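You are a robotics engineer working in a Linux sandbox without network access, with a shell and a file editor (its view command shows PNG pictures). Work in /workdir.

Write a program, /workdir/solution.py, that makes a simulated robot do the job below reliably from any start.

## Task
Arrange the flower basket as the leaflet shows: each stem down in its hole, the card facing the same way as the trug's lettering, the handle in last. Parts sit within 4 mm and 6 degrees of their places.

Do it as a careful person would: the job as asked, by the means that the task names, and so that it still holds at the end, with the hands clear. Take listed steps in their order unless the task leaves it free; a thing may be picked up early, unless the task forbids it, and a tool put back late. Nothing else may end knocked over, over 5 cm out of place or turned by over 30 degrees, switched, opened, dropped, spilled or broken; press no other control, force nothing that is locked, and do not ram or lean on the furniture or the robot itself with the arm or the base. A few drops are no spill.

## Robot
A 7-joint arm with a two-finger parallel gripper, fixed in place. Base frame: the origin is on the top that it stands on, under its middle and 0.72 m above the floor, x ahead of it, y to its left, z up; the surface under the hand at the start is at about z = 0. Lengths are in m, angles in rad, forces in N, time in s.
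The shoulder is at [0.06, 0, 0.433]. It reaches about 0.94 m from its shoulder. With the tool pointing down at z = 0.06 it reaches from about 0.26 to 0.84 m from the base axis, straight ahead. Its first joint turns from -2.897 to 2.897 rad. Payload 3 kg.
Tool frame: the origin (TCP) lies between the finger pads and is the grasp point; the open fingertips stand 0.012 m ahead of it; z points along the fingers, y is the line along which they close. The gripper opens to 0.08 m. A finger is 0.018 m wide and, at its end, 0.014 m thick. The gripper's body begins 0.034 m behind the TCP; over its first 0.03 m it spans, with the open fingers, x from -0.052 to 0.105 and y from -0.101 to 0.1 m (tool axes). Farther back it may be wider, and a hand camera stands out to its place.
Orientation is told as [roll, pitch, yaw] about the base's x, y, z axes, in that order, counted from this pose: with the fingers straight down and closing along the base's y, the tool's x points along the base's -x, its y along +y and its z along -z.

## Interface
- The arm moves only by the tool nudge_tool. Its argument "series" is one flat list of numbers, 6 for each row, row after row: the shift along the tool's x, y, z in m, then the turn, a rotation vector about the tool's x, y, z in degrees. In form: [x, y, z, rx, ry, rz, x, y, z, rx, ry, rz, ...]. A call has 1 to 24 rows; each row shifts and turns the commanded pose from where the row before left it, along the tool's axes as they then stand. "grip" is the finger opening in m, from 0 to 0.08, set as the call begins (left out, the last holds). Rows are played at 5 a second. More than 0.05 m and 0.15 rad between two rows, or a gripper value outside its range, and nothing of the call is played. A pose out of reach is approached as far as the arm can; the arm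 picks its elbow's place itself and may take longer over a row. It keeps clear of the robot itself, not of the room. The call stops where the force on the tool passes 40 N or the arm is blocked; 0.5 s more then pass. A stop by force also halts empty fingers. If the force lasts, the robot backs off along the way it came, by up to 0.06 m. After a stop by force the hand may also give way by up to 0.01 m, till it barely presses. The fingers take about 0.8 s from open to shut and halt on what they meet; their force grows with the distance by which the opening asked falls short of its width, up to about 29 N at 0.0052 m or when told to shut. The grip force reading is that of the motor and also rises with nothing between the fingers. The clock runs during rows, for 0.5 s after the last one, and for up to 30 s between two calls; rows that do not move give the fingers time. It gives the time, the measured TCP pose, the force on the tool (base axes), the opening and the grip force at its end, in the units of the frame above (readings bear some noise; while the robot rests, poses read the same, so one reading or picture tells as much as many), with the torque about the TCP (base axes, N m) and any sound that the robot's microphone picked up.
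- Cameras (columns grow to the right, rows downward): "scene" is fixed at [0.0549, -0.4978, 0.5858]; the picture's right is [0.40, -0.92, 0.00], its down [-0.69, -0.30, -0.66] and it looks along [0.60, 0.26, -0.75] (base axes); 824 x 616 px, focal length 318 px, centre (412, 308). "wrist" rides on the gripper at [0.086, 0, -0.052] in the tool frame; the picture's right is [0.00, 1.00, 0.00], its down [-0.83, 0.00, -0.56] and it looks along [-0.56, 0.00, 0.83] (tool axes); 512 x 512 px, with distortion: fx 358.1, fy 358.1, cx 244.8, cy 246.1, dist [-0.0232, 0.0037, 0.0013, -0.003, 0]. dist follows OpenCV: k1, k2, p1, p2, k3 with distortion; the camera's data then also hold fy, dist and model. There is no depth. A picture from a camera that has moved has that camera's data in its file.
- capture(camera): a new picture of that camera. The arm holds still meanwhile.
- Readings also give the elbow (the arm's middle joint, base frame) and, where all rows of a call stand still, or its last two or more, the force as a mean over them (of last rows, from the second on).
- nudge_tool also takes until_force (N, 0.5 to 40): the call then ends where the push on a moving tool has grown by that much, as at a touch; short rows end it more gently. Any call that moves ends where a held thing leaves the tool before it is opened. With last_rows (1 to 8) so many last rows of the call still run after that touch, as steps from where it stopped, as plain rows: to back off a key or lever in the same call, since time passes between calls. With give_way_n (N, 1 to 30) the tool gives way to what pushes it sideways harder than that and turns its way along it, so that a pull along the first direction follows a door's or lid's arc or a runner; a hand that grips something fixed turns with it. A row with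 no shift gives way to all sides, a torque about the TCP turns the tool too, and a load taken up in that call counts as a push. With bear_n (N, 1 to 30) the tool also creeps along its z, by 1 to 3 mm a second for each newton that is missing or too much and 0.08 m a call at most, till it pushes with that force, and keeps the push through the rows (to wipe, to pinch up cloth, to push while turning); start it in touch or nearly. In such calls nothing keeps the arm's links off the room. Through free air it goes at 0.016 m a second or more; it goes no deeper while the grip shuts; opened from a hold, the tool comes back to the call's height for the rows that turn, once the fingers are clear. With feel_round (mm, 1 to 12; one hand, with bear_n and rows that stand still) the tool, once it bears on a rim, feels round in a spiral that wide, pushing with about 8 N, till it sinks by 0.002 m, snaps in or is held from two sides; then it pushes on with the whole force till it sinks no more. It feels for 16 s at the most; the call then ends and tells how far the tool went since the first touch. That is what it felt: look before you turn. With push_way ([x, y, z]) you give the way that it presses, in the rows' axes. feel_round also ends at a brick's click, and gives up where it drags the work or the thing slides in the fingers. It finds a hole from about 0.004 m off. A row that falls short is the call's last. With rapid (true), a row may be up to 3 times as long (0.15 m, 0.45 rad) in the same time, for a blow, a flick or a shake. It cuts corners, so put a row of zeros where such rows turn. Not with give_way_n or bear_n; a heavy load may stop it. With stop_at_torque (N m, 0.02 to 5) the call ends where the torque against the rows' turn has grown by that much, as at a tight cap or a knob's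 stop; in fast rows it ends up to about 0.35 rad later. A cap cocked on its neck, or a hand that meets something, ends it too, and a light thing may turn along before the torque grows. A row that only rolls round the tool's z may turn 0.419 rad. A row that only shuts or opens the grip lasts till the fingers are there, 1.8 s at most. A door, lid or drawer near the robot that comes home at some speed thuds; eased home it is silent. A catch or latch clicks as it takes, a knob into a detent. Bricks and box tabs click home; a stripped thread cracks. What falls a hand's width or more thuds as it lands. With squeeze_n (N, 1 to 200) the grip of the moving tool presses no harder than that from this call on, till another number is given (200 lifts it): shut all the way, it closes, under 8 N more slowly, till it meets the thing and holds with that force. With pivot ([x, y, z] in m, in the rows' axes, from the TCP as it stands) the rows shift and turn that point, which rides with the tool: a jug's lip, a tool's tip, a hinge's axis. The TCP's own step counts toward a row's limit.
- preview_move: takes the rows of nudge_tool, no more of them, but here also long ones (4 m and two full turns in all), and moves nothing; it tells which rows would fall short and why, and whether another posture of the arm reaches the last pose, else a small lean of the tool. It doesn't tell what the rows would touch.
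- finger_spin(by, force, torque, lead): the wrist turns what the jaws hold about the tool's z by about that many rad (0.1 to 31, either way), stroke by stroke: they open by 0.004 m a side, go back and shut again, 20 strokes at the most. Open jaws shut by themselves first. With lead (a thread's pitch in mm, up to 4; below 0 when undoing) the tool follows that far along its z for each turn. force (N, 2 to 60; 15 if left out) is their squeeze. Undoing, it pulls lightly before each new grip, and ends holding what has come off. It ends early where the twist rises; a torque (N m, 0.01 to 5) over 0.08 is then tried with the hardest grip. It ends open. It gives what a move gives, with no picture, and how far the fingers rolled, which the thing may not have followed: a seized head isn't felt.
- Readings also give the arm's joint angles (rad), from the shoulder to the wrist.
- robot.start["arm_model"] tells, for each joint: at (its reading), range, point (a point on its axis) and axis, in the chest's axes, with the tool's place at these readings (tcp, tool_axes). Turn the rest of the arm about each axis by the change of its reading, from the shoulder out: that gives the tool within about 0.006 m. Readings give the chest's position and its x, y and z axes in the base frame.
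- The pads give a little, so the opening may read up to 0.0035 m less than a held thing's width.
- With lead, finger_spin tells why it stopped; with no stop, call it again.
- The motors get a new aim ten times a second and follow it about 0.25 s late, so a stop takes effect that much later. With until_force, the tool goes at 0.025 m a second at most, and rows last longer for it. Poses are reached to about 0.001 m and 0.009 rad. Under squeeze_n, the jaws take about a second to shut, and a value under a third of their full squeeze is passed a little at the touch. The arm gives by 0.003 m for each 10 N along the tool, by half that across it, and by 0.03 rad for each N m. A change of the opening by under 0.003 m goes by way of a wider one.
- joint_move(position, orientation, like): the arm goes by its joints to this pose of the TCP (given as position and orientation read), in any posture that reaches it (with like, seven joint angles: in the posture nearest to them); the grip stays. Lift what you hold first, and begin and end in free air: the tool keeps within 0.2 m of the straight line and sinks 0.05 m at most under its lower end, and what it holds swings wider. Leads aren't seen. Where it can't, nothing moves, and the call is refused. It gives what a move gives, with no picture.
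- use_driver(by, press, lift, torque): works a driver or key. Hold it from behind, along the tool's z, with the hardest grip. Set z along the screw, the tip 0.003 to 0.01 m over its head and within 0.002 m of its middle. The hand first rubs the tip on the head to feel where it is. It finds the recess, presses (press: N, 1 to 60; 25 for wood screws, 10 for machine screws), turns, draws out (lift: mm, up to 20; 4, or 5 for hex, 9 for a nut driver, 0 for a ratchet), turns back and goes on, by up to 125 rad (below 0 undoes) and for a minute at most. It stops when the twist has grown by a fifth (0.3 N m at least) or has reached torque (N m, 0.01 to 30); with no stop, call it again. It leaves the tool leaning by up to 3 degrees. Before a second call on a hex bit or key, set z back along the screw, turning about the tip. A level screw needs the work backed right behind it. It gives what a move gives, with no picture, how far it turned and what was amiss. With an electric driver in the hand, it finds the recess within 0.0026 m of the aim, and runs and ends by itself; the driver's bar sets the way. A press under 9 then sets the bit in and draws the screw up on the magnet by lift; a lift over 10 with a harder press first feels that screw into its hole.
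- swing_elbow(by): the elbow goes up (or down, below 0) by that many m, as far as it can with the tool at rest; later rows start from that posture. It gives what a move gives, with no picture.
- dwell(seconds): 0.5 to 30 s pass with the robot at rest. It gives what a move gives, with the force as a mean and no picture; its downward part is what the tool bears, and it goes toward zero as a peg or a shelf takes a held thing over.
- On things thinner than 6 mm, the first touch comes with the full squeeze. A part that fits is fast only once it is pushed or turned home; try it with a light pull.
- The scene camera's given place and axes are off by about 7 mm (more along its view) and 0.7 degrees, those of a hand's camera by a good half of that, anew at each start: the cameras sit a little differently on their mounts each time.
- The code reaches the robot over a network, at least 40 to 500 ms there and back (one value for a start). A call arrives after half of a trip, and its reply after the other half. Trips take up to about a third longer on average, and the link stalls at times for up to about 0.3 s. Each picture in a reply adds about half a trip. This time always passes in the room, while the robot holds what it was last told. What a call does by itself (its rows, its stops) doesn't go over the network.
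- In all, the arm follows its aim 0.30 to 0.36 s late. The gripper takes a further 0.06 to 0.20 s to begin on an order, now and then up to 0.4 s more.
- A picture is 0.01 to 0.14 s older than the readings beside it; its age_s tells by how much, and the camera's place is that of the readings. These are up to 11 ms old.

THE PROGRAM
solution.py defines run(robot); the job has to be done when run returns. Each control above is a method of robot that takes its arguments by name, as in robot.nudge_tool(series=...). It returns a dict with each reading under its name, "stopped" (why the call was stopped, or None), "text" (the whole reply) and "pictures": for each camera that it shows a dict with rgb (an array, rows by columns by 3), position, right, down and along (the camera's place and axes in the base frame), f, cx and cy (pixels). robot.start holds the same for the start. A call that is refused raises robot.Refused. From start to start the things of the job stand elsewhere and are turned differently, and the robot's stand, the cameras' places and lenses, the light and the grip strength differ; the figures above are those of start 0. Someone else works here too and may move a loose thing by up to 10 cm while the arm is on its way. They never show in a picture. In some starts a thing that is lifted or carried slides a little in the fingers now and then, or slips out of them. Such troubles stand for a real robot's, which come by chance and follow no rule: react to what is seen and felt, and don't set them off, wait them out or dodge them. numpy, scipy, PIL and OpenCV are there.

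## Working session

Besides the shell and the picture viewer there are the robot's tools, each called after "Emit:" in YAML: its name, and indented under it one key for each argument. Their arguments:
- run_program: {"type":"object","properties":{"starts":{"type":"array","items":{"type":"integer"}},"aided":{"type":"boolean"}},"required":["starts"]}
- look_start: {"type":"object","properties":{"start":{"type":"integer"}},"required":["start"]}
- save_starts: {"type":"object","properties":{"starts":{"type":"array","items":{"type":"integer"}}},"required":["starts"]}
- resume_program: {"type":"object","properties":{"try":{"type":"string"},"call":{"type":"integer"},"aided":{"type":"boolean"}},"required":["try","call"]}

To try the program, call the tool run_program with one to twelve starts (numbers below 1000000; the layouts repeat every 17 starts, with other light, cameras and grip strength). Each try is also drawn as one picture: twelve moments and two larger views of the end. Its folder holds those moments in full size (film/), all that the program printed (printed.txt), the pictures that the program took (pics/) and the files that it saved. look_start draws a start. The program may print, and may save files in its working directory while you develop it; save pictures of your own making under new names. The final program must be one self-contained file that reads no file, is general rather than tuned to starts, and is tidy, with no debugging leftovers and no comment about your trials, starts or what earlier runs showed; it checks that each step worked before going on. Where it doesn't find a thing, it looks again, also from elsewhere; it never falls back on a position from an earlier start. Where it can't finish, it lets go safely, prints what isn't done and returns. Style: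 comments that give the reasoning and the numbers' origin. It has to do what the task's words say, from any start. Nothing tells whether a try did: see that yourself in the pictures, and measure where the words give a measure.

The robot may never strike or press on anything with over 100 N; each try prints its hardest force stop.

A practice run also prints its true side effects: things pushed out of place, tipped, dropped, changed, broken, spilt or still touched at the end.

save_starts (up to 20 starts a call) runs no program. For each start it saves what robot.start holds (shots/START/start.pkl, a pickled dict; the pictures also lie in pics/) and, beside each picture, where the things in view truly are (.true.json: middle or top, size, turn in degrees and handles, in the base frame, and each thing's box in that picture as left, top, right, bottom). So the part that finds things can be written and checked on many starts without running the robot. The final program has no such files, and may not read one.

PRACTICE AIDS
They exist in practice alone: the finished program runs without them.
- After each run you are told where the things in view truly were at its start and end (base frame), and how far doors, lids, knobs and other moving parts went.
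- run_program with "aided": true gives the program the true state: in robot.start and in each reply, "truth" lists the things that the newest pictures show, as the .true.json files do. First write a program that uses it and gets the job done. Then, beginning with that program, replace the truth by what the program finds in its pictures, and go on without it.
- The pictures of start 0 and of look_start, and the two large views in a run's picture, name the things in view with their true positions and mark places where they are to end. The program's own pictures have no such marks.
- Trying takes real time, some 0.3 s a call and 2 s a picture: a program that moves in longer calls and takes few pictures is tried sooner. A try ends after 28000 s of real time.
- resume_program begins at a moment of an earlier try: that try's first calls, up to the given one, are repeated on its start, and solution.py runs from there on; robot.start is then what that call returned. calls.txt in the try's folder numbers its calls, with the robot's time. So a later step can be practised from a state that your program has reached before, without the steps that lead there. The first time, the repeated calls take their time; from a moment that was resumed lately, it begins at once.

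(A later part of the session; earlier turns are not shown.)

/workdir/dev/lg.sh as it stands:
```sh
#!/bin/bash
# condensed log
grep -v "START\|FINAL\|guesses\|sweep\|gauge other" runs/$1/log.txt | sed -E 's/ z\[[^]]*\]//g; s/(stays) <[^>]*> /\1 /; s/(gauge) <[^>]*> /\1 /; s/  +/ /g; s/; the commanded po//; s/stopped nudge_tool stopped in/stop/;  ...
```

Emit:
run_program:
  starts: [85,86,87,88,89,90,91,92,93,94,95,96]
  aided: true

```text
start 85: the program ran to its end; ended at 1088 s after 510 calls; force stops 0; side effects: none; picture: runs/028_start85/film.png
truly, at the start (base frame, m): blue wooden trug middle [0.238, -0.425, 0.025], turned 6.0 degrees; green foam brick middle [0.205, -0.728, 0.037], turned -72.0 degrees; red chenille rose middle [0.465, -0.087, 0.01], turned -11.0 degrees; red chenille rose middle [0.356, -0.046, 0.023], turned 171.0 degrees; pink chenille rose middle [0.152, -0.256, 0.009], turned -171.0 degrees; pink chenille rose middle [0.431, -0.47, 0.015], turned -39.0 degrees; white chenille daisy middle [0.218, -0.119, 0.02], turned -5.0 degrees; white chenille daisy middle [0.415, -0.268, 0.012], turned -25.0 degrees; chenille lavender sprig middle [0.383, -0.094, 0.081], turned -90.0 degrees; chenille lavender sprig middle [0.382, -0.195, 0.081], turned -90.0 degrees; chenille sunflower middle [0.401, 0.038, 0.015], turned -99.0 degrees; greeting card pick middle [0.279, -0.703, 0.045], turned -72.0 degrees; cane handle middle [0.324, -0.688, 0.109], turned -72.0 degrees; handle board middle [0.257, -0.71, 0.018], turned -72.0 degrees
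truly, at the end (base frame, m): blue wooden trug middle [0.238, -0.425, 0.025], turned 6.0 degrees; green foam brick middle [0.238, -0.424, 0.041], turned 6.0 degrees; red chenille rose middle [0.161, -0.448, 0.078], turned -44.0 degrees; red chenille rose middle [0.319, -0.432, 0.078], turned -91.0 degrees; pink chenille rose middle [0.201, -0.444, 0.078], turned 60.0 degrees; pink chenille rose middle [0.278, -0.435, 0.078], turned -105.0 degrees; white chenille daisy middle [0.278, -0.403, 0.096], turned -134.0 degrees; white chenille daisy middle [0.199, -0.413, 0.096], turned 159.0 degrees; chenille lavender sprig middle [0.315, -0.402, 0.114], turned -83.0 degrees; chenille lavender sprig middle [0.158, -0.413, 0.114], turned 151.0 degrees; chenille sunflower middle [0.234, -0.41, 0.113], turned 152.0 degrees; greeting card pick middle [0.239, -0.442, 0.079], turned 6.0 degrees; cane handle middle [0.239, -0.425, 0.123], turned -174.0 degrees; basket leaflet middle [0.568, -0.34, 0.133], turned -90.0 degrees; handle board middle [0.257, -0.711, 0.018], turned -72.0 degrees; flower board middle [0.308, -0.145, 0.017], turned -90.0 degrees
Trying again: the red rose is no longer where it was.
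undone 0 cpu 132 calls 510

start 86: the program ran to its end; ended at 1172 s after 477 calls; force stops 0; side effects: none; picture: runs/028_start86/film.png
truly, at the start (base frame, m): blue wooden trug middle [0.363, 0.003, 0.025], turned -51.0 degrees; green foam brick middle [0.619, -0.2, 0.037], turned 107.0 degrees; red chenille rose middle [0.196, 0.021, 0.015], turned -34.0 degrees; red chenille rose middle [0.317, 0.316, 0.01], turned 13.0 degrees; pink chenille rose middle [0.301, -0.043, 0.015], turned 89.0 degrees; pink chenille rose middle [0.206, 0.442, 0.015], turned -111.0 degrees; white chenille daisy middle [0.39, 0.206, 0.012], turned -170.0 degrees; white chenille daisy middle [0.203, 0.114, 0.016], turned -50.0 degrees; chenille lavender sprig middle [0.196, 0.346, 0.081], turned -45.0 degrees; chenille lavender sprig middle [0.266, 0.273, 0.081], turned -45.0 degrees; chenille sunflower middle [0.124, 0.398, 0.019], turned -156.0 degrees; greeting card pick middle [0.688, -0.155, 0.045], turned -74.0 degrees; cane handle middle [0.733, -0.142, 0.109], turned -74.0 degrees; basket leaflet middle [0.5, 0.302, 0.133], turned -45.0 degrees
truly, at the end (base frame, m): blue wooden trug middle [0.363, 0.003, 0.025], turned -51.0 degrees; green foam brick middle [0.362, 0.003, 0.041], turned 129.0 degrees; red chenille rose middle [0.299, 0.056, 0.078], turned -45.0 degrees; red chenille rose middle [0.4, -0.069, 0.078], turned 105.0 degrees; pink chenille rose middle [0.374, -0.038, 0.078], turned -90.0 degrees; pink chenille rose middle [0.323, 0.025, 0.078], turned -6.0 degrees; white chenille daisy middle [0.349, 0.043, 0.096], turned -89.0 degrees; white chenille daisy middle [0.203, 0.114, 0.016], turned -50.0 degrees; chenille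 lavender sprig middle [0.198, 0.345, 0.081], turned -45.0 degrees; chenille lavender sprig middle [0.37, -0.284, 0.009], turned 59.0 degrees; chenille sunflower middle [0.12, 0.396, 0.019], turned -155.0 degrees; greeting card pick middle [0.348, -0.008, 0.079], turned -52.0 degrees; cane handle middle [0.734, -0.142, 0.109], turned -74.0 degrees; flower board middle [0.179, 0.256, 0.017], turned -45.0 degrees; basket leaflet middle [0.5, 0.302, 0.133], turned -45.0 degrees
Trying again: the fingers did not get the daisy.
Trying again: the fingers did not get the daisy.
Trying again: the red rose is no longer where it was.
Trying again: the daisy is out of the hand's reach.
Trying again: the daisy is out of the hand's reach.
Trying again: the daisy is out of the hand's reach.
Trying again: the daisy is out of the hand's reach.
Trying again: the daisy is out of the hand's reach.
Trying again: the daisy is out of the hand's reach.
Trying again: the daisy is out of the hand's reach.
Trying again: the daisy is out of the hand's reach.
Trying again: the daisy is out of the hand's reach.
Trying again: the daisy is out of the hand's reach.
EXC Trouble('a step failed too often')
undone 5 cpu 345 calls 477

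start 87: the program ran to its end; ended at 1324 s after 549 calls; force stops 0; side effects: none; picture: runs/028_start87/film.png
truly, at the start (base frame, m): blue wooden trug middle [0.33, 0.143, 0.025], turned -87.0 degrees; green foam brick middle [0.263, -0.148, 0.037], turned -94.0 degrees; red chenille rose middle [0.431, 0.48, 0.015], turned 149.0 degrees; red chenille rose middle [0.43, 0.172, 0.015], turned -48.0 degrees; pink chenille rose middle [0.315, 0.683, 0.036], turned 37.0 degrees; pink chenille rose middle [0.437, 0.382, 0.015], turned -174.0 degrees; white chenille daisy middle [0.283, 0.649, 0.011], turned 178.0 degrees; white chenille daisy middle [0.193, 0.16, 0.012], turned 171.0 degrees; chenille lavender sprig middle [0.378, 0.499, 0.081], turned -92.0 degrees; chenille lavender sprig middle [0.374, 0.398, 0.081], turned -92.0 degrees; chenille sunflower middle [0.398, 0.567, 0.019], turned 123.0 degrees; greeting card pick middle [0.341, -0.154, 0.045], turned -94.0 degrees; cane handle middle [0.388, -0.157, 0.109], turned -94.0 degrees; basket leaflet middle [0.568, 0.26, 0.133], turned -90.0 degrees
truly, at the end (base frame, m): blue wooden trug middle [0.33, 0.143, 0.025], turned -87.0 degrees; green foam brick middle [0.328, 0.145, 0.041], turned 93.0 degrees; red chenille rose middle [0.309, 0.225, 0.078], turned -44.0 degrees; red chenille rose middle [0.316, 0.063, 0.078], turned -16.0 degrees; pink chenille rose middle [0.311, 0.183, 0.078], turned -75.0 degrees; pink chenille rose middle [0.315, 0.103, 0.078], turned -120.0 degrees; white chenille daisy middle [0.343, 0.183, 0.096], turned 34.0 degrees; white chenille daisy middle [0.348, 0.103, 0.096], turned -61.0 degrees; chenille lavender sprig middle [0.35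, 0.067, 0.115], turned 152.0 degrees; chenille lavender sprig middle [0.342, 0.229, 0.114], turned -64.0 degrees; chenille sunflower middle [0.346, 0.143, 0.113], turned -26.0 degrees; greeting card pick middle [0.31, 0.144, 0.079], turned -87.0 degrees; cane handle middle [0.327, 0.143, 0.123], turned -87.0 degrees; basket leaflet middle [0.568, 0.26, 0.133], turned -90.0 degrees; flower board middle [0.302, 0.45, 0.017], turned -92.0 degrees
undone 0 cpu 153 calls 549

start 88: the program ran to its end; ended at 318 s after 106 calls; force stops 0; side effects: none; picture: runs/028_start88/film.png
truly, at the start (base frame, m): blue wooden trug middle [0.225, 0.383, 0.025], turned 1.0 degrees; green foam brick middle [0.281, -0.062, 0.037], turned 115.0 degrees; red chenille rose middle [0.254, 0.49, 0.015], turned 53.0 degrees; red chenille rose middle [0.14, 0.818, 0.015], turned 175.0 degrees; pink chenille rose middle [0.394, 0.478, 0.015], turned 128.0 degrees; pink chenille rose middle [0.194, 0.712, 0.023], turned 66.0 degrees; white chenille daisy middle [0.168, 0.474, 0.012], turned -136.0 degrees; white chenille daisy middle [0.175, 0.292, 0.017], turned 15.0 degrees; chenille lavender sprig middle [0.388, 0.707, 0.081], turned -91.0 degrees; chenille lavender sprig middle [0.384, 0.606, 0.081], turned -91.0 degrees; chenille sunflower middle [0.205, 0.574, 0.019], turned -24.0 degrees; greeting card pick middle [0.329, 0.019, 0.045], turned -71.0 degrees; cane handle middle [0.373, 0.034, 0.109], turned -71.0 degrees; basket leaflet middle [0.556, 0.41, 0.133], turned -87.0 degrees
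truly, at the end (base frame, m): blue wooden trug middle [0.224, 0.387, 0.025], turned -1.0 degrees; green foam brick middle [0.24, -0.046, 0.034], turned -93.0 degrees; red chenille rose middle [0.254, 0.49, 0.015], turned 53.0 degrees; red chenille rose middle [0.14, 0.818, 0.015], turned 175.0 degrees; pink chenille rose middle [0.394, 0.478, 0.015], turned 128.0 degrees; pink chenille rose middle [0.194, 0.712, 0.023], turned 66.0 degrees; white chenille daisy middle [0.168, 0.474, 0.012], turned -136.0 degrees; white chenille daisy middle [0.167, 0.298, 0.018], turned 10.0 degrees; chenille lavender sprig middle [0.388, 0.707, 0.081], turned -91.0 degrees; chenille lavender sprig middle [0.384, 0.606, 0.081], turned -91.0 degrees; chenille sunflower middle [0.205, 0.574, 0.019], turned -24.0 degrees; greeting card pick middle [0.323, 0.159, 0.045], turned 19.0 degrees; cane handle middle [0.36, 0.18, 0.109], turned -60.0 degrees; handle board middle [0.303, 0.146, 0.018], turned -60.0 degrees
Trying again: the brick did not go into its place.
Trying again: the arm found no way to put the brick down.
Trying again: the arm found no way to put the brick down.
Trying again: the arm found no way to put the brick down.
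Trying again: the arm found no way to put the brick down.
Trying again: the arm found no way to put the brick down.
Trying again: the arm found no way to put the brick down.
Trying again: the arm found no way to put the brick down.
Trying again: the arm found no way to put the brick down.
Trying again: the arm found no way to put the brick down.
EXC Trouble('a step failed too often')
undone 12 cpu 378 calls 106

start 89: the program ran to its end; ended at 1326 s after 633 calls; force stops 0; side effects: none; picture: runs/028_start89/film.png
truly, at the start (base frame, m): blue wooden trug middle [0.554, -0.09, 0.025], turned -54.0 degrees; green foam brick middle [0.703, -0.426, 0.037], turned -29.0 degrees; red chenille rose middle [0.308, -0.069, 0.015], turned -68.0 degrees; red chenille rose middle [0.47, 0.124, 0.015], turned 155.0 degrees; pink chenille rose middle [0.222, -0.002, 0.01], turned 55.0 degrees; pink chenille rose middle [0.538, 0.081, 0.015], turned -144.0 degrees; white chenille daisy middle [0.327, 0.086, 0.02], turned -125.0 degrees; white chenille daisy middle [0.376, 0.254, 0.012], turned -172.0 degrees; chenille lavender sprig middle [0.337, 0.204, 0.081], turned -45.0 degrees; chenille lavender sprig middle [0.408, 0.132, 0.081], turned -45.0 degrees; chenille sunflower middle [0.372, -0.167, 0.015], turned 102.0 degrees; greeting card pick middle [0.74, -0.357, 0.045], turned -29.0 degrees; cane handle middle [0.763, -0.316, 0.109], turned -29.0 degrees
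truly, at the end (base frame, m): blue wooden trug middle [0.554, -0.089, 0.025], turned -54.0 degrees; green foam brick middle [0.554, -0.088, 0.041], turned -54.0 degrees; red chenille rose middle [0.494, -0.031, 0.078], turned 85.0 degrees; red chenille rose middle [0.589, -0.162, 0.078], turned -52.0 degrees; pink chenille rose middle [0.564, -0.131, 0.078], turned 46.0 degrees; pink chenille rose middle [0.516, -0.065, 0.078], turned 16.0 degrees; white chenille daisy middle [0.588, -0.11, 0.096], turned 0.0 degrees; white chenille daisy middle [0.543, -0.048, 0.096], turned -80.0 degrees; chenille lavender sprig middle [0.615, -0.146, 0.114], turned -104.0 degrees; chenille lavender sprig middle [0.517, -0.015, 0.114], turned -150.0 degrees; chenille sunflower middle [0.566, -0.077, 0.113], turned -101.0 degrees; greeting card pick middle [0.54, -0.099, 0.079], turned -53.0 degrees; cane handle middle [0.55, -0.092, 0.123], turned 126.0 degrees; flower board middle [0.32, 0.115, 0.017], turned -45.0 degrees; basket leaflet middle [0.642, 0.161, 0.133], turned -45.0 degrees
Trying again: the pink rose is no longer where it was.
Trying again: the pink rose did not come free.
Trying again: the fingers did not get the pink rose.
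Trying again: the red rose is not in its place.
Trying again: the daisy slipped out.
Trying again: the handle is not in its place.
undone 0 cpu 164 calls 633

start 90: the program ran to its end; ended at 1042 s after 505 calls; force stops 0; side effects: none; picture: runs/028_start90/film.png
truly, at the start (base frame, m): blue wooden trug middle [0.121, 0.366, 0.025], turned 175.0 degrees; green foam brick middle [0.279, 0.043, 0.037], turned -71.0 degrees; red chenille rose middle [0.259, 0.545, 0.023], turned -180.0 degrees; red chenille rose middle [0.195, 0.286, 0.015], turned 40.0 degrees; pink chenille rose middle [0.352, 0.458, 0.015], turned 44.0 degrees; pink chenille rose middle [0.322, 0.282, 0.015], turned -68.0 degrees; white chenille daisy middle [0.198, 0.71, 0.015], turned -148.0 degrees; white chenille daisy middle [0.167, 0.594, 0.016], turned -113.0 degrees; chenille lavender sprig middle [0.377, 0.657, 0.081], turned -98.0 degrees; chenille lavender sprig middle [0.362, 0.556, 0.081], turned -98.0 degrees; chenille sunflower middle [0.417, 0.742, 0.019], turned -82.0 degrees; greeting card pick middle [0.353, 0.068, 0.045], turned -71.0 degrees; cane handle middle [0.397, 0.084, 0.109], turned -71.0 degrees; basket leaflet middle [0.565, 0.473, 0.133], turned -87.0 degrees; flower board middle [0.296, 0.616, 0.017], turned -98.0 degrees
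truly, at the end (base frame, m): blue wooden trug middle [0.121, 0.366, 0.025], turned 175.0 degrees; green foam brick middle [0.122, 0.366, 0.041], turned -6.0 degrees; red chenille rose middle [0.043, 0.391, 0.078], turned 0.0 degrees; red chenille rose middle [0.202, 0.373, 0.078], turned -74.0 degrees; pink chenille rose middle [0.164, 0.378, 0.078], turned -74.0 degrees; pink chenille rose middle [0.083, 0.387, 0.078], turned 87.0 degrees; white chenille daisy middle [0.078, 0.353, 0.096], turned -16.0 degrees; white chenille daisy middle [0.159, 0.348, 0.096], turned -21.0 degrees; chenille lavender sprig middle [0.038, 0.361, 0.114], turned -159.0 degrees; chenille lavender sprig middle [0.203, 0.342, 0.114], turned -119.0 degrees; chenille sunflower middle [0.117, 0.352, 0.113], turned 0.0 degrees; greeting card pick middle [0.124, 0.384, 0.079], turned 174.0 degrees; cane handle middle [0.121, 0.366, 0.123], turned -5.0 degrees; flower board middle [0.296, 0.615, 0.017], turned -97.0 degrees; basket leaflet middle [0.565, 0.473, 0.133], turned -87.0 degrees
undone 0 cpu 125 calls 505

start 91: the program ran to its end; ended at 1313 s after 593 calls; force stops 0; side effects: none; picture: runs/028_start91/film.png
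truly, at the start (base frame, m): blue wooden trug middle [0.388, -0.034, 0.025], turned -139.0 degrees; green foam brick middle [0.462, -0.111, 0.029], turned 54.0 degrees; red chenille rose middle [0.484, 0.255, 0.015], turned -25.0 degrees; red chenille rose middle [0.542, 0.317, 0.015], turned -85.0 degrees; pink chenille rose middle [0.458, 0.155, 0.023], turned 53.0 degrees; pink chenille rose middle [0.341, 0.057, 0.015], turned 45.0 degrees; white chenille daisy middle [0.713, 0.35, 0.012], turned -122.0 degrees; white chenille daisy middle [0.758, 0.288, 0.016], turned 103.0 degrees; chenille lavender sprig middle [0.727, 0.152, 0.081], turned -137.0 degrees; chenille lavender sprig middle [0.651, 0.085, 0.081], turned -137.0 degrees; chenille sunflower middle [0.556, 0.029, 0.015], turned 86.0 degrees; cane handle middle [0.154, -0.27, 0.109], turned -136.0 degrees
truly, at the end (base frame, m): blue wooden trug middle [0.388, -0.034, 0.025], turned -139.0 degrees; green foam brick middle [0.387, -0.035, 0.041], turned 42.0 degrees; red chenille rose middle [0.317, -0.075, 0.078], turned -75.0 degrees; red chenille rose middle [0.435, 0.03, 0.078], turned -15.0 degrees; pink chenille rose middle [0.406, 0.003, 0.078], turned -74.0 degrees; pink chenille rose middle [0.348, -0.049, 0.078], turned 30.0 degrees; white chenille daisy middle [0.426, -0.022, 0.096], turned -84.0 degrees; white chenille daisy middle [0.368, -0.075, 0.096], turned -90.0 degrees; chenille lavender sprig middle [0.335, -0.1, 0.114], turned -151.0 degrees; chenille lavender sprig middle [0.461, 0.008, 0.114], turned -124.0 degrees; chenille sunflower middle [0.395, -0.048, 0.113], turned -10.0 degrees; greeting card pick middle [0.375, -0.021, 0.079], turned -138.0 degrees; cane handle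 middle [0.386, -0.032, 0.123], turned -139.0 degrees
Trying again: the card slipped out.
Trying again: the pink rose slipped out.
Trying again: there is no room to set the daisy down as it is held.
undone 0 cpu 142 calls 593

start 92: the program ran to its end; ended at 1655 s after 772 calls; force stops 1, the hardest at 49 N; side effects: none; picture: runs/028_start92/film.png
truly, at the start (base frame, m): blue wooden trug middle [0.392, 0.15, 0.025], turned 78.0 degrees; green foam brick middle [0.271, -0.216, 0.037], turned 65.0 degrees; red chenille rose middle [0.248, 0.536, 0.023], turned -1.0 degrees; red chenille rose middle [0.163, 0.524, 0.015], turned 40.0 degrees; pink chenille rose middle [0.212, 0.339, 0.015], turned 49.0 degrees; pink chenille rose middle [0.183, 0.134, 0.015], turned -42.0 degrees; white chenille daisy middle [0.195, 0.414, 0.011], turned -51.0 degrees; white chenille daisy middle [0.264, 0.193, 0.012], turned -30.0 degrees; chenille lavender sprig middle [0.408, 0.535, 0.081], turned -86.0 degrees; chenille lavender sprig middle [0.413, 0.434, 0.081], turned -86.0 degrees; chenille sunflower middle [0.293, 0.442, 0.036], turned -54.0 degrees; greeting card pick middle [0.352, -0.18, 0.045], turned -104.0 degrees; cane handle middle [0.398, -0.191, 0.109], turned -104.0 degrees; flower board middle [0.336, 0.48, 0.017], turned -86.0 degrees
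truly, at the end (base frame, m): blue wooden trug middle [0.392, 0.15, 0.025], turned 78.0 degrees; green foam brick middle [0.392, 0.148, 0.041], turned -102.0 degrees; red chenille rose middle [0.424, 0.222, 0.078], turned -31.0 degrees; red chenille rose middle [0.391, 0.068, 0.078], turned 132.0 degrees; pink chenille rose middle [0.415, 0.184, 0.078], turned 15.0 degrees; pink chenille rose middle [0.399, 0.107, 0.078], turned 165.0 degrees; white chenille daisy middle [0.369, 0.11, 0.096], turned -60.0 degrees; white chenille daisy middle [0.385, 0.193, 0.096], turned -14.0 degrees; chenille lavender sprig middle [0.391, 0.228, 0.114], turned -150.0 degrees; chenille lavender sprig middle [0.359, 0.077, 0.114], turned -91.0 degrees; chenille sunflower middle [0.374, 0.15, 0.113], turned -75.0 degrees; greeting card pick middle [0.41, 0.145, 0.079], turned 77.0 degrees; cane handle middle [0.388, 0.15, 0.123], turned -102.0 degrees; basket leaflet middle [0.568, 0.26, 0.133], turned -90.0 degrees; handle board middle [0.309, -0.187, 0.018], turned -103.0 degrees
Trying again: there is no room to set the pink rose down as it is held.
Trying again: there is no room to set the pink rose down as it is held.
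Trying again: there is no room to set the pink rose down as it is held.
Trying again: the handle is no longer where it was.
undone 0 cpu 185 calls 772

start 93: the program ran to its end; ended at 1506 s after 665 calls; force stops 0; side effects: none; picture: runs/028_start93/film.png
truly, at the start (base frame, m): blue wooden trug middle [0.355, 0.256, 0.025], turned -83.0 degrees; green foam brick middle [0.349, -0.098, 0.037], turned 92.0 degrees; red chenille rose middle [0.148, 0.636, 0.015], turned -1.0 degrees; red chenille rose middle [0.36, 0.73, 0.015], turned 119.0 degrees; pink chenille rose middle [0.214, 0.717, 0.015], turned -128.0 degrees; pink chenille rose middle [0.201, 0.388, 0.015], turned 102.0 degrees; white chenille daisy middle [0.35, 0.583, 0.06], turned 6.0 degrees; white chenille daisy middle [0.225, 0.314, 0.012], turned 160.0 degrees; chenille lavender sprig middle [0.384, 0.607, 0.08], turned -90.0 degrees; chenille lavender sprig middle [0.381, 0.505, 0.081], turned -90.0 degrees; chenille sunflower middle [0.417, 0.436, 0.03], turned -90.0 degrees; greeting card pick middle [0.425, -0.085, 0.045], turned -102.0 degrees; cane handle middle [0.471, -0.095, 0.109], turned -102.0 degrees; basket leaflet middle [0.573, 0.35, 0.133], turned -91.0 degrees; handle board middle [0.402, -0.08, 0.018], turned -102.0 degrees
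truly, at the end (base frame, m): blue wooden trug middle [0.355, 0.256, 0.025], turned -83.0 degrees; green foam brick middle [0.356, 0.256, 0.041], turned 97.0 degrees; red chenille rose middle [0.33, 0.332, 0.078], turned 41.0 degrees; red chenille rose middle [0.35, 0.173, 0.078], turned -73.0 degrees; pink chenille rose middle [0.335, 0.292, 0.078], turned -46.0 degrees; pink chenille rose middle [0.345, 0.213, 0.078], turned -147.0 degrees; white chenille daisy middle [0.368, 0.295, 0.096], turned -123.0 degrees; white chenille daisy middle [0.376, 0.216, 0.096], turned -58.0 degrees; chenille lavender sprig middle [0.36, 0.335, 0.114], turned 151.0 degrees; chenille lavender sprig middle [0.381, 0.175, 0.114], turned 151.0 degrees; chenille sunflower middle [0.374, 0.254, 0.113], turned 6.0 degrees; greeting card pick middle [0.338, 0.253, 0.079], turned -81.0 degrees; cane handle middle [0.355, 0.256, 0.123], turned 97.0 degrees; flower board middle [0.308, 0.555, 0.017], turned -90.0 degrees; basket leaflet middle [0.573, 0.35, 0.133], turned -91.0 degrees
Trying again: the handle did not go into its place.
Trying again: the handle is no longer where it was.
undone 0 cpu 186 calls 665

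start 94: the program ran to its end; ended at 1124 s after 495 calls; force stops 0; side effects: none; picture: runs/028_start94/film.png
truly, at the start (base frame, m): blue wooden trug middle [0.373, 0.046, 0.025], turned -132.0 degrees; green foam brick middle [0.139, -0.245, 0.037], turned 33.0 degrees; red chenille rose middle [0.576, 0.115, 0.023], turned -169.0 degrees; red chenille rose middle [0.33, 0.238, 0.015], turned 178.0 degrees; pink chenille rose middle [0.769, 0.32, 0.023], turned -112.0 degrees; pink chenille rose middle [0.508, 0.268, 0.044], turned 39.0 degrees; white chenille daisy middle [0.781, 0.179, 0.012], turned 34.0 degrees; white chenille daisy middle [0.523, 0.389, 0.016], turned -135.0 degrees; chenille lavender sprig middle [0.699, 0.252, 0.081], turned -134.0 degrees; chenille lavender sprig middle [0.628, 0.181, 0.081], turned -134.0 degrees; chenille sunflower middle [0.345, 0.309, 0.015], turned 125.0 degrees; greeting card pick middle [0.214, -0.275, 0.045], turned -147.0 degrees; cane handle middle [0.239, -0.315, 0.109], turned -147.0 degrees; flower board middle [0.61, 0.268, 0.017], turned -134.0 degrees; basket leaflet middle [0.612, -0.114, 0.133], turned -135.0 degrees
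truly, at the end (base frame, m): blue wooden trug middle [0.373, 0.046, 0.025], turned -132.0 degrees; green foam brick middle [0.373, 0.045, 0.041], turned -132.0 degrees; red chenille rose middle [0.306, -0.004, 0.078], turned -165.0 degrees; red chenille rose middle [0.414, 0.114, 0.078], turned -45.0 degrees; pink chenille rose middle [0.333, 0.025, 0.078], turned -180.0 degrees; pink chenille rose middle [0.388, 0.086, 0.078], turned 69.0 degrees; white chenille daisy middle [0.356, 0.006, 0.096], turned -101.0 degrees; white chenille daisy middle [0.413, 0.065, 0.096], turned -70.0 degrees; chenille lavender sprig middle [0.333, -0.023, 0.114], turned -143.0 degrees; chenille lavender sprig middle [0.441, 0.095, 0.114], turned -121.0 degrees; chenille sunflower middle [0.387, 0.036, 0.113], turned -85.0 degrees; greeting card pick middle [0.359, 0.057, 0.079], turned -131.0 degrees; cane handle middle [0.371, 0.048, 0.123], turned 48.0 degrees; basket leaflet middle [0.612, -0.114, 0.133], turned -135.0 degrees; flower board middle [0.61, 0.268, 0.017], turned -134.0 degrees
undone 0 cpu 163 calls 495

start 95: the program ran to its end; ended at 1072 s after 516 calls; force stops 0; side effects: none; picture: runs/028_start95/film.png
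truly, at the start (base frame, m): blue wooden trug middle [0.502, 0.269, 0.025], turned -103.0 degrees; green foam brick middle [0.778, 0.284, 0.037], turned -12.0 degrees; red chenille rose middle [0.285, 0.424, 0.023], turned -1.0 degrees; red chenille rose middle [0.264, 0.371, 0.023], turned 27.0 degrees; pink chenille rose middle [0.386, 0.177, 0.015], turned 99.0 degrees; pink chenille rose middle [0.335, 0.389, 0.015], turned -146.0 degrees; white chenille daisy middle [0.267, 0.183, 0.012], turned 119.0 degrees; white chenille daisy middle [0.025, 0.27, 0.016], turned -86.0 degrees; chenille lavender sprig middle [0.094, 0.383, 0.081], turned 0.0 degrees; chenille lavender sprig middle [0.195, 0.381, 0.081], turned 0.0 degrees; chenille sunflower middle [-0.026, 0.339, 0.019], turned -151.0 degrees; greeting card pick middle [0.777, 0.376, 0.045], turned 13.0 degrees; cane handle middle [0.766, 0.421, 0.109], turned 13.0 degrees; basket leaflet middle [0.34, 0.568, 0.133], turned 0.0 degrees; flower board middle [0.145, 0.308, 0.017], turned 0.0 degrees
truly, at the end (base frame, m): blue wooden trug middle [0.502, 0.269, 0.025], turned -103.0 degrees; green foam brick middle [0.503, 0.267, 0.041], turned 77.0 degrees; red chenille rose middle [0.469, 0.194, 0.078], turned -165.0 degrees; red chenille rose middle [0.506, 0.348, 0.078], turned 0.0 degrees; pink chenille rose middle [0.478, 0.233, 0.078], turned -165.0 degrees; pink chenille rose middle [0.497, 0.309, 0.078], turned -61.0 degrees; white chenille daisy middle [0.527, 0.305, 0.096], turned -113.0 degrees; white chenille daisy middle [0.51, 0.226, 0.096], turned -120.0 degrees; chenille lavender sprig middle [0.502, 0.188, 0.114], turned -168.0 degrees; chenille lavender sprig middle [0.538, 0.344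, 0.115], turned -9.0 degrees; chenille sunflower middle [0.515, 0.265, 0.113], turned -90.0 degrees; greeting card pick middle [0.486, 0.272, 0.079], turned -103.0 degrees; cane handle middle [0.499, 0.27, 0.123], turned 77.0 degrees; basket leaflet middle [0.34, 0.568, 0.133], turned 0.0 degrees; flower board middle [0.146, 0.307, 0.017], turned 0.0 degrees
undone 0 cpu 142 calls 516

start 96: the program ran to its end; ended at 1150 s after 568 calls; force stops 0; side effects: none; picture: runs/028_start96/film.png
truly, at the start (base frame, m): blue wooden trug middle [0.433, -0.015, 0.025], turned -133.0 degrees; green foam brick middle [0.211, -0.317, 0.037], turned -144.0 degrees; red chenille rose middle [0.779, 0.233, 0.023], turned -112.0 degrees; red chenille rose middle [0.333, 0.081, 0.015], turned -59.0 degrees; pink chenille rose middle [0.783, 0.361, 0.015], turned 134.0 degrees; pink chenille rose middle [0.403, 0.103, 0.015], turned -121.0 degrees; white chenille daisy middle [0.461, 0.16, 0.016], turned 75.0 degrees; white chenille daisy middle [0.593, 0.081, 0.016], turned 144.0 degrees; chenille lavender sprig middle [0.736, 0.199, 0.081], turned -134.0 degrees; chenille lavender sprig middle [0.665, 0.127, 0.081], turned -134.0 degrees; chenille sunflower middle [0.531, -0.062, 0.015], turned 145.0 degrees; greeting card pick middle [0.308, -0.322, 0.045], turned -117.0 degrees; cane handle middle [0.35, -0.344, 0.109], turned -117.0 degrees
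truly, at the end (base frame, m): blue wooden trug middle [0.433, -0.015, 0.025], turned -133.0 degrees; green foam brick middle [0.432, -0.015, 0.041], turned -133.0 degrees; red chenille rose middle [0.366, -0.062, 0.078], turned 136.0 degrees; red chenille rose middle [0.474, 0.054, 0.078], turned -33.0 degrees; pink chenille rose middle [0.448, 0.026, 0.078], turned 14.0 degrees; pink chenille rose middle [0.393, -0.035, 0.078], turned -15.0 degrees; white chenille daisy middle [0.472, 0.005, 0.096], turned -105.0 degrees; white chenille daisy middle [0.414, -0.056, 0.096], turned -31.0 degrees; chenille lavender sprig middle [0.389, -0.086, 0.115], turned -28.0 degrees; chenille lavender sprig middle [0.497, 0.03, 0.114], turned 131.0 degrees; chenille sunflower middle [0.442, -0.028, 0.113], turned -105.0 degrees; greeting card pick middle [0.418, -0.003, 0.079], turned -132.0 degrees; cane handle middle [0.434, -0.015, 0.123], turned 47.0 degrees; basket leaflet middle [0.691, -0.112, 0.133], turned -135.0 degrees; flower board middle [0.646, 0.214, 0.017], turned -134.0 degrees
Trying again: the pink rose slipped out.
Trying again: the pink rose is no longer where it was.
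Trying again: the daisy slipped out.
undone 0 cpu 141 calls 568
```

```bash
cd /workdir && export OMP_NUM_THREADS=1 && cat dev/acc.py && python3 dev/acc.py 028 2>&1 | tail -30
```

```text
import pickle,glob,sys,numpy as np
from collections import defaultdict
D=defaultdict(list)
for d in sorted(glob.glob('/workdir/runs/%s_start*/end.pkl'%sys.argv[1])):
    if 'undone 0' not in open(d[:-7]+'printed.txt').read(): continue
    T=pickle.load(open(d,'rb'))['truth']
    g=lambda n:[t for t in T if n in t['name']]
    tr=g('trug')[0]; br=g('brick')[0]; a=np.radians(tr['yaw']); R=np.array([[np.cos(a),np.sin(a)],[-np.sin(a),np.cos(a)]])
    for n,c in (('brick',1),('card',1),('red',2),('pink',2),('daisy',2),('sunfl',1),('laven',2),('cane',1)):
        for t in g(n)[:c]:
            o=R@np.subtract(t['centre'],(tr if n in('brick','cane') else br)['centre'])[:2]
            if n not in('brick','cane'): o-=(np.round(o[0]/0.04)*0.04,np.sign(o[1])*0.016)
            D[n].append((1000*np.hypot(*o),t['tilt'],(t['yaw']-tr['yaw']+90)%180-90,1000*t['centre'][2]))
for n,v in D.items():
    v=np.array(v); print(n,len(v),'off',np.round(np.percentile(v[:,0],(10,50,90,100)),1),'tilt',np.bincount(v[:,1].astype(int)),'z',v[:,3].min(),v[:,3].max(),'yaw' , np.abs(v[:,2]).max() if n in('card','cane','brick') else '')
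brick 10 off [1.  1.  2.3 2.8] tilt [10] z 41.0 41.0 yaw 1.0
card 10 off [2.  2.3 2.5 2.5] tilt [0 0 1 9] z 79.0 79.0 yaw 2.0
red 20 off [0.8 1.4 2.  2.2] tilt [ 1  0  0 17  2] z 78.0 78.0 yaw 
pink 20 off [0.8 1.5 1.7 1.8] tilt [ 0  0  0 17  3] z 78.0 78.0 yaw 
daisy 20 off [1.8 2.5 2.8 3.5] tilt [ 0  0  1 15  4] z 96.0 96.0 yaw 
sunfl 10 off [2.6 2.9 4.1 4.5] tilt [0 1 0 6 3] z 113.0 113.0 yaw 
laven 20 off [2.2 2.9 4.  4.9] tilt [ 0  0  6 12  2] z 114.0 115.0 yaw 
cane 10 off [0.  2.8 4.1 5. ] tilt [4 1 4 1] z 123.0 123.0 yaw 0.0
```

```bash
cd /workdir && dev/lg.sh 028_start88 175 | grep -v "rows \[\|went \[\|POSTURE\|follow\|big <" | tail -90
```

```text
[102|215|181] no route [ 0.838 0.431 -0.757 2.875 0.377 0.579 -2.189] [ 1.0273 0.0067 -0.0722 2.2553 -0.4544 1.0691 -1.3459]
[102|215|183] no route [ 0.838 0.431 -0.757 2.875 0.377 0.579 -2.189] [ 1.0273 0.0067 -0.0722 2.2553 -0.4544 1.0691 -1.3459]
[102|215|185] no route [ 0.838 0.431 -0.757 2.875 0.377 0.579 -2.189] [ 0.5922 -0.012 0.043 2.4069 0.3336 0.5801 -3.1747]
[102|215|187] no route [ 0.838 0.431 -0.757 2.875 0.377 0.579 -2.189] [ 0.5922 -0.012 0.043 2.4069 0.3336 0.5801 -3.1747]
[102|215|190] no route [ 0.838 0.431 -0.757 2.875 0.377 0.579 -2.189] [ 1.4161 -0.3655 0.0031 2.6039 0.0251 1.2551 -0.0414]
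[102|215|192] no route [ 0.838 0.431 -0.757 2.875 0.377 0.579 -2.189] [ 1.4161 -0.3655 0.0031 2.6039 0.0251 1.2551 -0.0414]
[102|215|195] no route [ 0.838 0.431 -0.757 2.875 0.377 0.579 -2.189] [ 1.5461 -0.0505 -0.0209 2.4181 -0.1603 0.6847 -2.9087]
[102|215|197] no route [ 0.838 0.431 -0.757 2.875 0.377 0.579 -2.189] [ 1.5461 -0.0505 -0.0209 2.4181 -0.1603 0.6847 -2.9087]
[102|215|199] no route [ 0.838 0.431 -0.757 2.875 0.377 0.579 -2.189] [ 1.8175 -0.0945 -0.0627 2.4853 -0.56 0.7187 -2.4635]
[102|215|201] no route [ 0.838 0.431 -0.757 2.875 0.377 0.579 -2.189] [ 1.8175 -0.0945 -0.0627 2.4853 -0.56 0.7187 -2.4635]
[102|215|204] no route [ 0.838 0.431 -0.757 2.875 0.377 0.579 -2.189] [ 0.9183 -0.2367 -0.0318 2.568 -0.2501 1.058 -1.6068]
[102|215|206] no route [ 0.838 0.431 -0.757 2.875 0.377 0.579 -2.189] [ 0.9183 -0.2367 -0.0318 2.568 -0.2501 1.058 -1.6068]
[102|215|209] no route [ 0.838 0.431 -0.757 2.875 0.377 0.579 -2.189] [ 1.3302 -0.2505 -0.0576 2.5417 -0.4344 1.2588 -1.083 ]
[102|215|212] no route [ 0.838 0.431 -0.757 2.875 0.377 0.579 -2.189] [ 1.3302 -0.2505 -0.0576 2.5417 -0.4344 1.2588 -1.083 ]
[102|215|214] no route [ 0.838 0.431 -0.757 2.875 0.377 0.579 -2.189] [ 0.8796 -0.2631 -0.034 2.4542 -0.2462 1.1868 -1.6778]
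[102|215|217] no route [ 0.838 0.431 -0.757 2.875 0.377 0.579 -2.189] [ 0.8796 -0.2631 -0.034 2.4542 -0.2462 1.1868 -1.6778]
[102|215|220] no route [ 0.838 0.431 -0.757 2.875 0.377 0.579 -2.189] [ 1.338 0.3424 -0.3197 2.4379 0.5516 0.5613 -2.628 ]
[102|215|222] no route [ 0.838 0.431 -0.757 2.875 0.377 0.579 -2.189] [ 1.338 0.3424 -0.3197 2.4379 0.5516 0.5613 -2.628 ]
[102|215|224] no route [ 0.838 0.431 -0.757 2.875 0.377 0.579 -2.189] [ 1.338 0.3424 -0.3197 2.4379 0.5516 0.5613 -2.628 ]
[102|215|227] no route [ 0.838 0.431 -0.757 2.875 0.377 0.579 -2.189] [ 1.338 0.3424 -0.3197 2.4379 0.5516 0.5613 -2.628 ]
[103|215|228] gauge brick 0.0181 0.0411
[103|215|228] gauge <brick [ 0.244 -0.066 0.083] err[ -5.8 -11.5 -12.7] dtilt-5 dyaw-154.4> [ 0. -0. -0.] [ 0. 0. -0.] 0.0555
[103|215|230] no route [ 0.838 0.431 -0.757 2.875 0.377 0.579 -2.189] [ 1.385 0.3851 -0.1917 2.5204 0.7081 0.4152 -2.6325]
[103|215|233] no route [ 0.838 0.431 -0.757 2.875 0.377 0.579 -2.189] [ 1.385 0.3851 -0.1917 2.5204 0.7081 0.4152 -2.6325]
[103|215|236] no route [ 0.838 0.431 -0.757 2.875 0.377 0.579 -2.189] [ 1.385 0.3851 -0.1917 2.5204 0.7081 0.4152 -2.6325]
[103|215|238] no route [ 0.838 0.431 -0.757 2.875 0.377 0.579 -2.189] [ 1.385 0.3851 -0.1917 2.5204 0.7081 0.4152 -2.6325]
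[103|215|238] MISHAP the brick did not go into its place
[103|215|243] no route [ 0.838 0.431 -0.757 2.875 0.377 0.579 -2.189] [ 1.6348 0.7052 0.006 1.8911 0.0153 0.7543 -3.0843]
[103|215|245] no route [ 0.838 0.431 -0.757 2.875 0.377 0.579 -2.189] [ 1.6348 0.7052 0.006 1.8911 0.0153 0.7543 -3.0843]
[103|215|247] no route [ 0.838 0.431 -0.757 2.875 0.377 0.579 -2.189] [ 1.6348 0.7052 0.006 1.8911 0.0153 0.7543 -3.0843]
[103|215|249] no route [ 0.838 0.431 -0.757 2.875 0.377 0.579 -2.189] [ 1.6348 0.7052 0.006 1.8911 0.0153 0.7543 -3.0843]
[103|215|249] MISHAP the arm found no way to put the brick down
[103|215|253] no route [ 0.838 0.431 -0.757 2.875 0.377 0.579 -2.189] [ 1.6348 0.7052 0.006 1.8911 0.0153 0.7543 -3.0843]
[103|215|255] no route [ 0.838 0.431 -0.757 2.875 0.377 0.579 -2.189] [ 1.6348 0.7052 0.006 1.8911 0.0153 0.7543 -3.0843]
[103|215|257] no route [ 0.838 0.431 -0.757 2.875 0.377 0.579 -2.189] [ 1.6348 0.7052 0.006 1.8911 0.0153 0.7543 -3.0843]
[103|215|259] no route [ 0.838 0.431 -0.757 2.875 0.377 0.579 -2.189] [ 1.6348 0.7052 0.006 1.8911 0.0153 0.7543 -3.0843]
[103|215|259] MISHAP the arm found no way to put the brick down
[103|215|263] no route [ 0.838 0.431 -0.757 2.875 0.377 0.579 -2.189] [ 1.6348 0.7052 0.006 1.8911 0.0153 0.7543 -3.0843]
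[103|215|265] no route [ 0.838 0.431 -0.757 2.875 0.377 0.579 -2.189] [ 1.6348 0.7052 0.006 1.8911 0.0153 0.7543 -3.0843]
[103|215|267] no route [ 0.838 0.431 -0.757 2.875 0.377 0.579 -2.189] [ 1.6348 0.7052 0.006 1.8911 0.0153 0.7543 -3.0843]
[103|215|269] no route [ 0.838 0.431 -0.757 2.875 0.377 0.579 -2.189] [ 1.6348 0.7052 0.006 1.8911 0.0153 0.7543 -3.0843]
[103|215|270] MISHAP the arm found no way to put the brick down
[103|215|274] no route [ 0.838 0.431 -0.757 2.875 0.377 0.579 -2.189] [ 1.6348 0.7052 0.006 1.8911 0.0153 0.7543 -3.0843]
[103|215|276] no route [ 0.838 0.431 -0.757 2.875 0.377 0.579 -2.189] [ 1.6348 0.7052 0.006 1.8911 0.0153 0.7543 -3.0843]
[103|215|279] no route [ 0.838 0.431 -0.757 2.875 0.377 0.579 -2.189] [ 1.6348 0.7052 0.006 1.8911 0.0153 0.7543 -3.0843]
[103|215|282] no route [ 0.838 0.431 -0.757 2.875 0.377 0.579 -2.189] [ 1.6348 0.7052 0.006 1.8911 0.0153 0.7543 -3.0843]
[103|215|282] MISHAP the arm found no way to put the brick down
[103|215|288] no route [ 0.838 0.431 -0.757 2.875 0.377 0.579 -2.189] [ 1.6348 0.7052 0.006 1.8911 0.0153 0.7543 -3.0843]
[103|215|291] no route [ 0.838 0.431 -0.757 2.875 0.377 0.579 -2.189] [ 1.6348 0.7052 0.006 1.8911 0.0153 0.7543 -3.0843]
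[103|215|293] no route [ 0.838 0.431 -0.757 2.875 0.377 0.579 -2.189] [ 1.6348 0.7052 0.006 1.8911 0.0153 0.7543 -3.0843]
[103|215|297] no route [ 0.838 0.431 -0.757 2.875 0.377 0.579 -2.189] [ 1.6348 0.7052 0.006 1.8911 0.0153 0.7543 -3.0843]
[103|215|297] MISHAP the arm found no way to put the brick down
[103|215|302] no route [ 0.838 0.431 -0.757 2.875 0.377 0.579 -2.189] [ 1.6348 0.7052 0.006 1.8911 0.0153 0.7543 -3.0843]
[103|215|305] no route [ 0.838 0.431 -0.757 2.875 0.377 0.579 -2.189] [ 1.6348 0.7052 0.006 1.8911 0.0153 0.7543 -3.0843]
[103|215|307] no route [ 0.838 0.431 -0.757 2.875 0.377 0.579 -2.189] [ 1.6348 0.7052 0.006 1.8911 0.0153 0.7543 -3.0843]
[103|215|309] no route [ 0.838 0.431 -0.757 2.875 0.377 0.579 -2.189] [ 1.6348 0.7052 0.006 1.8911 0.0153 0.7543 -3.0843]
[103|215|309] MISHAP the arm found no way to put the brick down
[103|215|313] no route [ 0.838 0.431 -0.757 2.875 0.377 0.579 -2.189] [ 1.6348 0.7052 0.006 1.8911 0.0153 0.7543 -3.0843]
[103|215|315] no route [ 0.838 0.431 -0.757 2.875 0.377 0.579 -2.189] [ 1.6348 0.7052 0.006 1.8911 0.0153 0.7543 -3.0843]
[103|215|319] no route [ 0.838 0.431 -0.757 2.875 0.377 0.579 -2.189] [ 1.6348 0.7052 0.006 1.8911 0.0153 0.7543 -3.0843]
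[103|215|321] no route [ 0.838 0.431 -0.757 2.875 0.377 0.579 -2.189] [ 1.6348 0.7052 0.006 1.8911 0.0153 0.7543 -3.0843]
[103|215|322] MISHAP the arm found no way to put the brick down
[103|215|328] no route [ 0.838 0.431 -0.757 2.875 0.377 0.579 -2.189] [ 1.6348 0.7052 0.006 1.8911 0.0153 0.7543 -3.0843]
[103|215|331] no route [ 0.838 0.431 -0.757 2.875 0.377 0.579 -2.189] [ 1.6348 0.7052 0.006 1.8911 0.0153 0.7543 -3.0843]
[103|215|334] no route [ 0.838 0.431 -0.757 2.875 0.377 0.579 -2.189] [ 1.6348 0.7052 0.006 1.8911 0.0153 0.7543 -3.0843]
[103|215|337] no route [ 0.838 0.431 -0.757 2.875 0.377 0.579 -2.189] [ 1.6348 0.7052 0.006 1.8911 0.0153 0.7543 -3.0843]
[103|215|337] MISHAP the arm found no way to put the brick down
[103|215|343] no route [ 0.838 0.431 -0.757 2.875 0.377 0.579 -2.189] [ 1.6348 0.7052 0.006 1.8911 0.0153 0.7543 -3.0843]
[103|215|345] no route [ 0.838 0.431 -0.757 2.875 0.377 0.579 -2.189] [ 1.6348 0.7052 0.006 1.8911 0.0153 0.7543 -3.0843]
[103|215|348] no route [ 0.838 0.431 -0.757 2.875 0.377 0.579 -2.189] [ 1.6348 0.7052 0.006 1.8911 0.0153 0.7543 -3.0843]
[103|215|352] no route [ 0.838 0.431 -0.757 2.875 0.377 0.579 -2.189] [ 1.6348 0.7052 0.006 1.8911 0.0153 0.7543 -3.0843]
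[103|215|352] MISHAP the arm found no way to put the brick down
[103|215|352] Traceback (most recent call last):
 File "solution.py", line 3006, in run
 job.build()
 ~~~~~~~~~^^
 File "solution.py", line 2900, in build
 raise Trouble("a step failed too often")
<run_path>.Trouble: a step failed too often

[103|215|357] no route [ 0.838 0.431 -0.757 2.875 0.377 0.579 -2.189] [ 1.6348 0.7052 0.006 1.8911 0.0153 0.7543 -3.0843]
[103|215|359] no route [ 0.838 0.431 -0.757 2.875 0.377 0.579 -2.189] [ 1.6348 0.7052 0.006 1.8911 0.0153 0.7543 -3.0843]
[103|215|361] no route [ 0.838 0.431 -0.757 2.875 0.377 0.579 -2.189] [ 1.6348 0.7052 0.006 1.8911 0.0153 0.7543 -3.0843]
[103|215|364] no route [ 0.838 0.431 -0.757 2.875 0.377 0.579 -2.189] [ 1.6348 0.7052 0.006 1.8911 0.0153 0.7543 -3.0843]
[103|215|369] no route [ 0.838 0.431 -0.757 2.875 0.377 0.579 -2.189] [ 1.6348 0.7052 0.006 1.8911 0.0153 0.7543 -3.0843]
[103|215|372] no route [ 0.838 0.431 -0.757 2.875 0.377 0.579 -2.189] [ 1.6348 0.7052 0.006 1.8911 0.0153 0.7543 -3.0843]
[103|215|375] no route [ 0.838 0.431 -0.757 2.875 0.377 0.579 -2.189] [ 1.6348 0.7052 0.006 1.8911 0.0153 0.7543 -3.0843]
[103|215|378] no route [ 0.838 0.431 -0.757 2.875 0.377 0.579 -2.189] [ 1.6348 0.7052 0.006 1.8911 0.0153 0.7543 -3.0843]
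[104|314|378] stop row 8: touchs [-0.7, -0.7, 0.0]
[106|318|378] cpu 378
```

```bash
cd /workdir && dev/lg.sh 028_start88 190 | grep -v "POSTURE\|follow\|big <" | grep -n "" | sed -n '/START/,$p' | grep -v "no route" | head -120 | cut -d: -f2-
```

```text
(no output)
```

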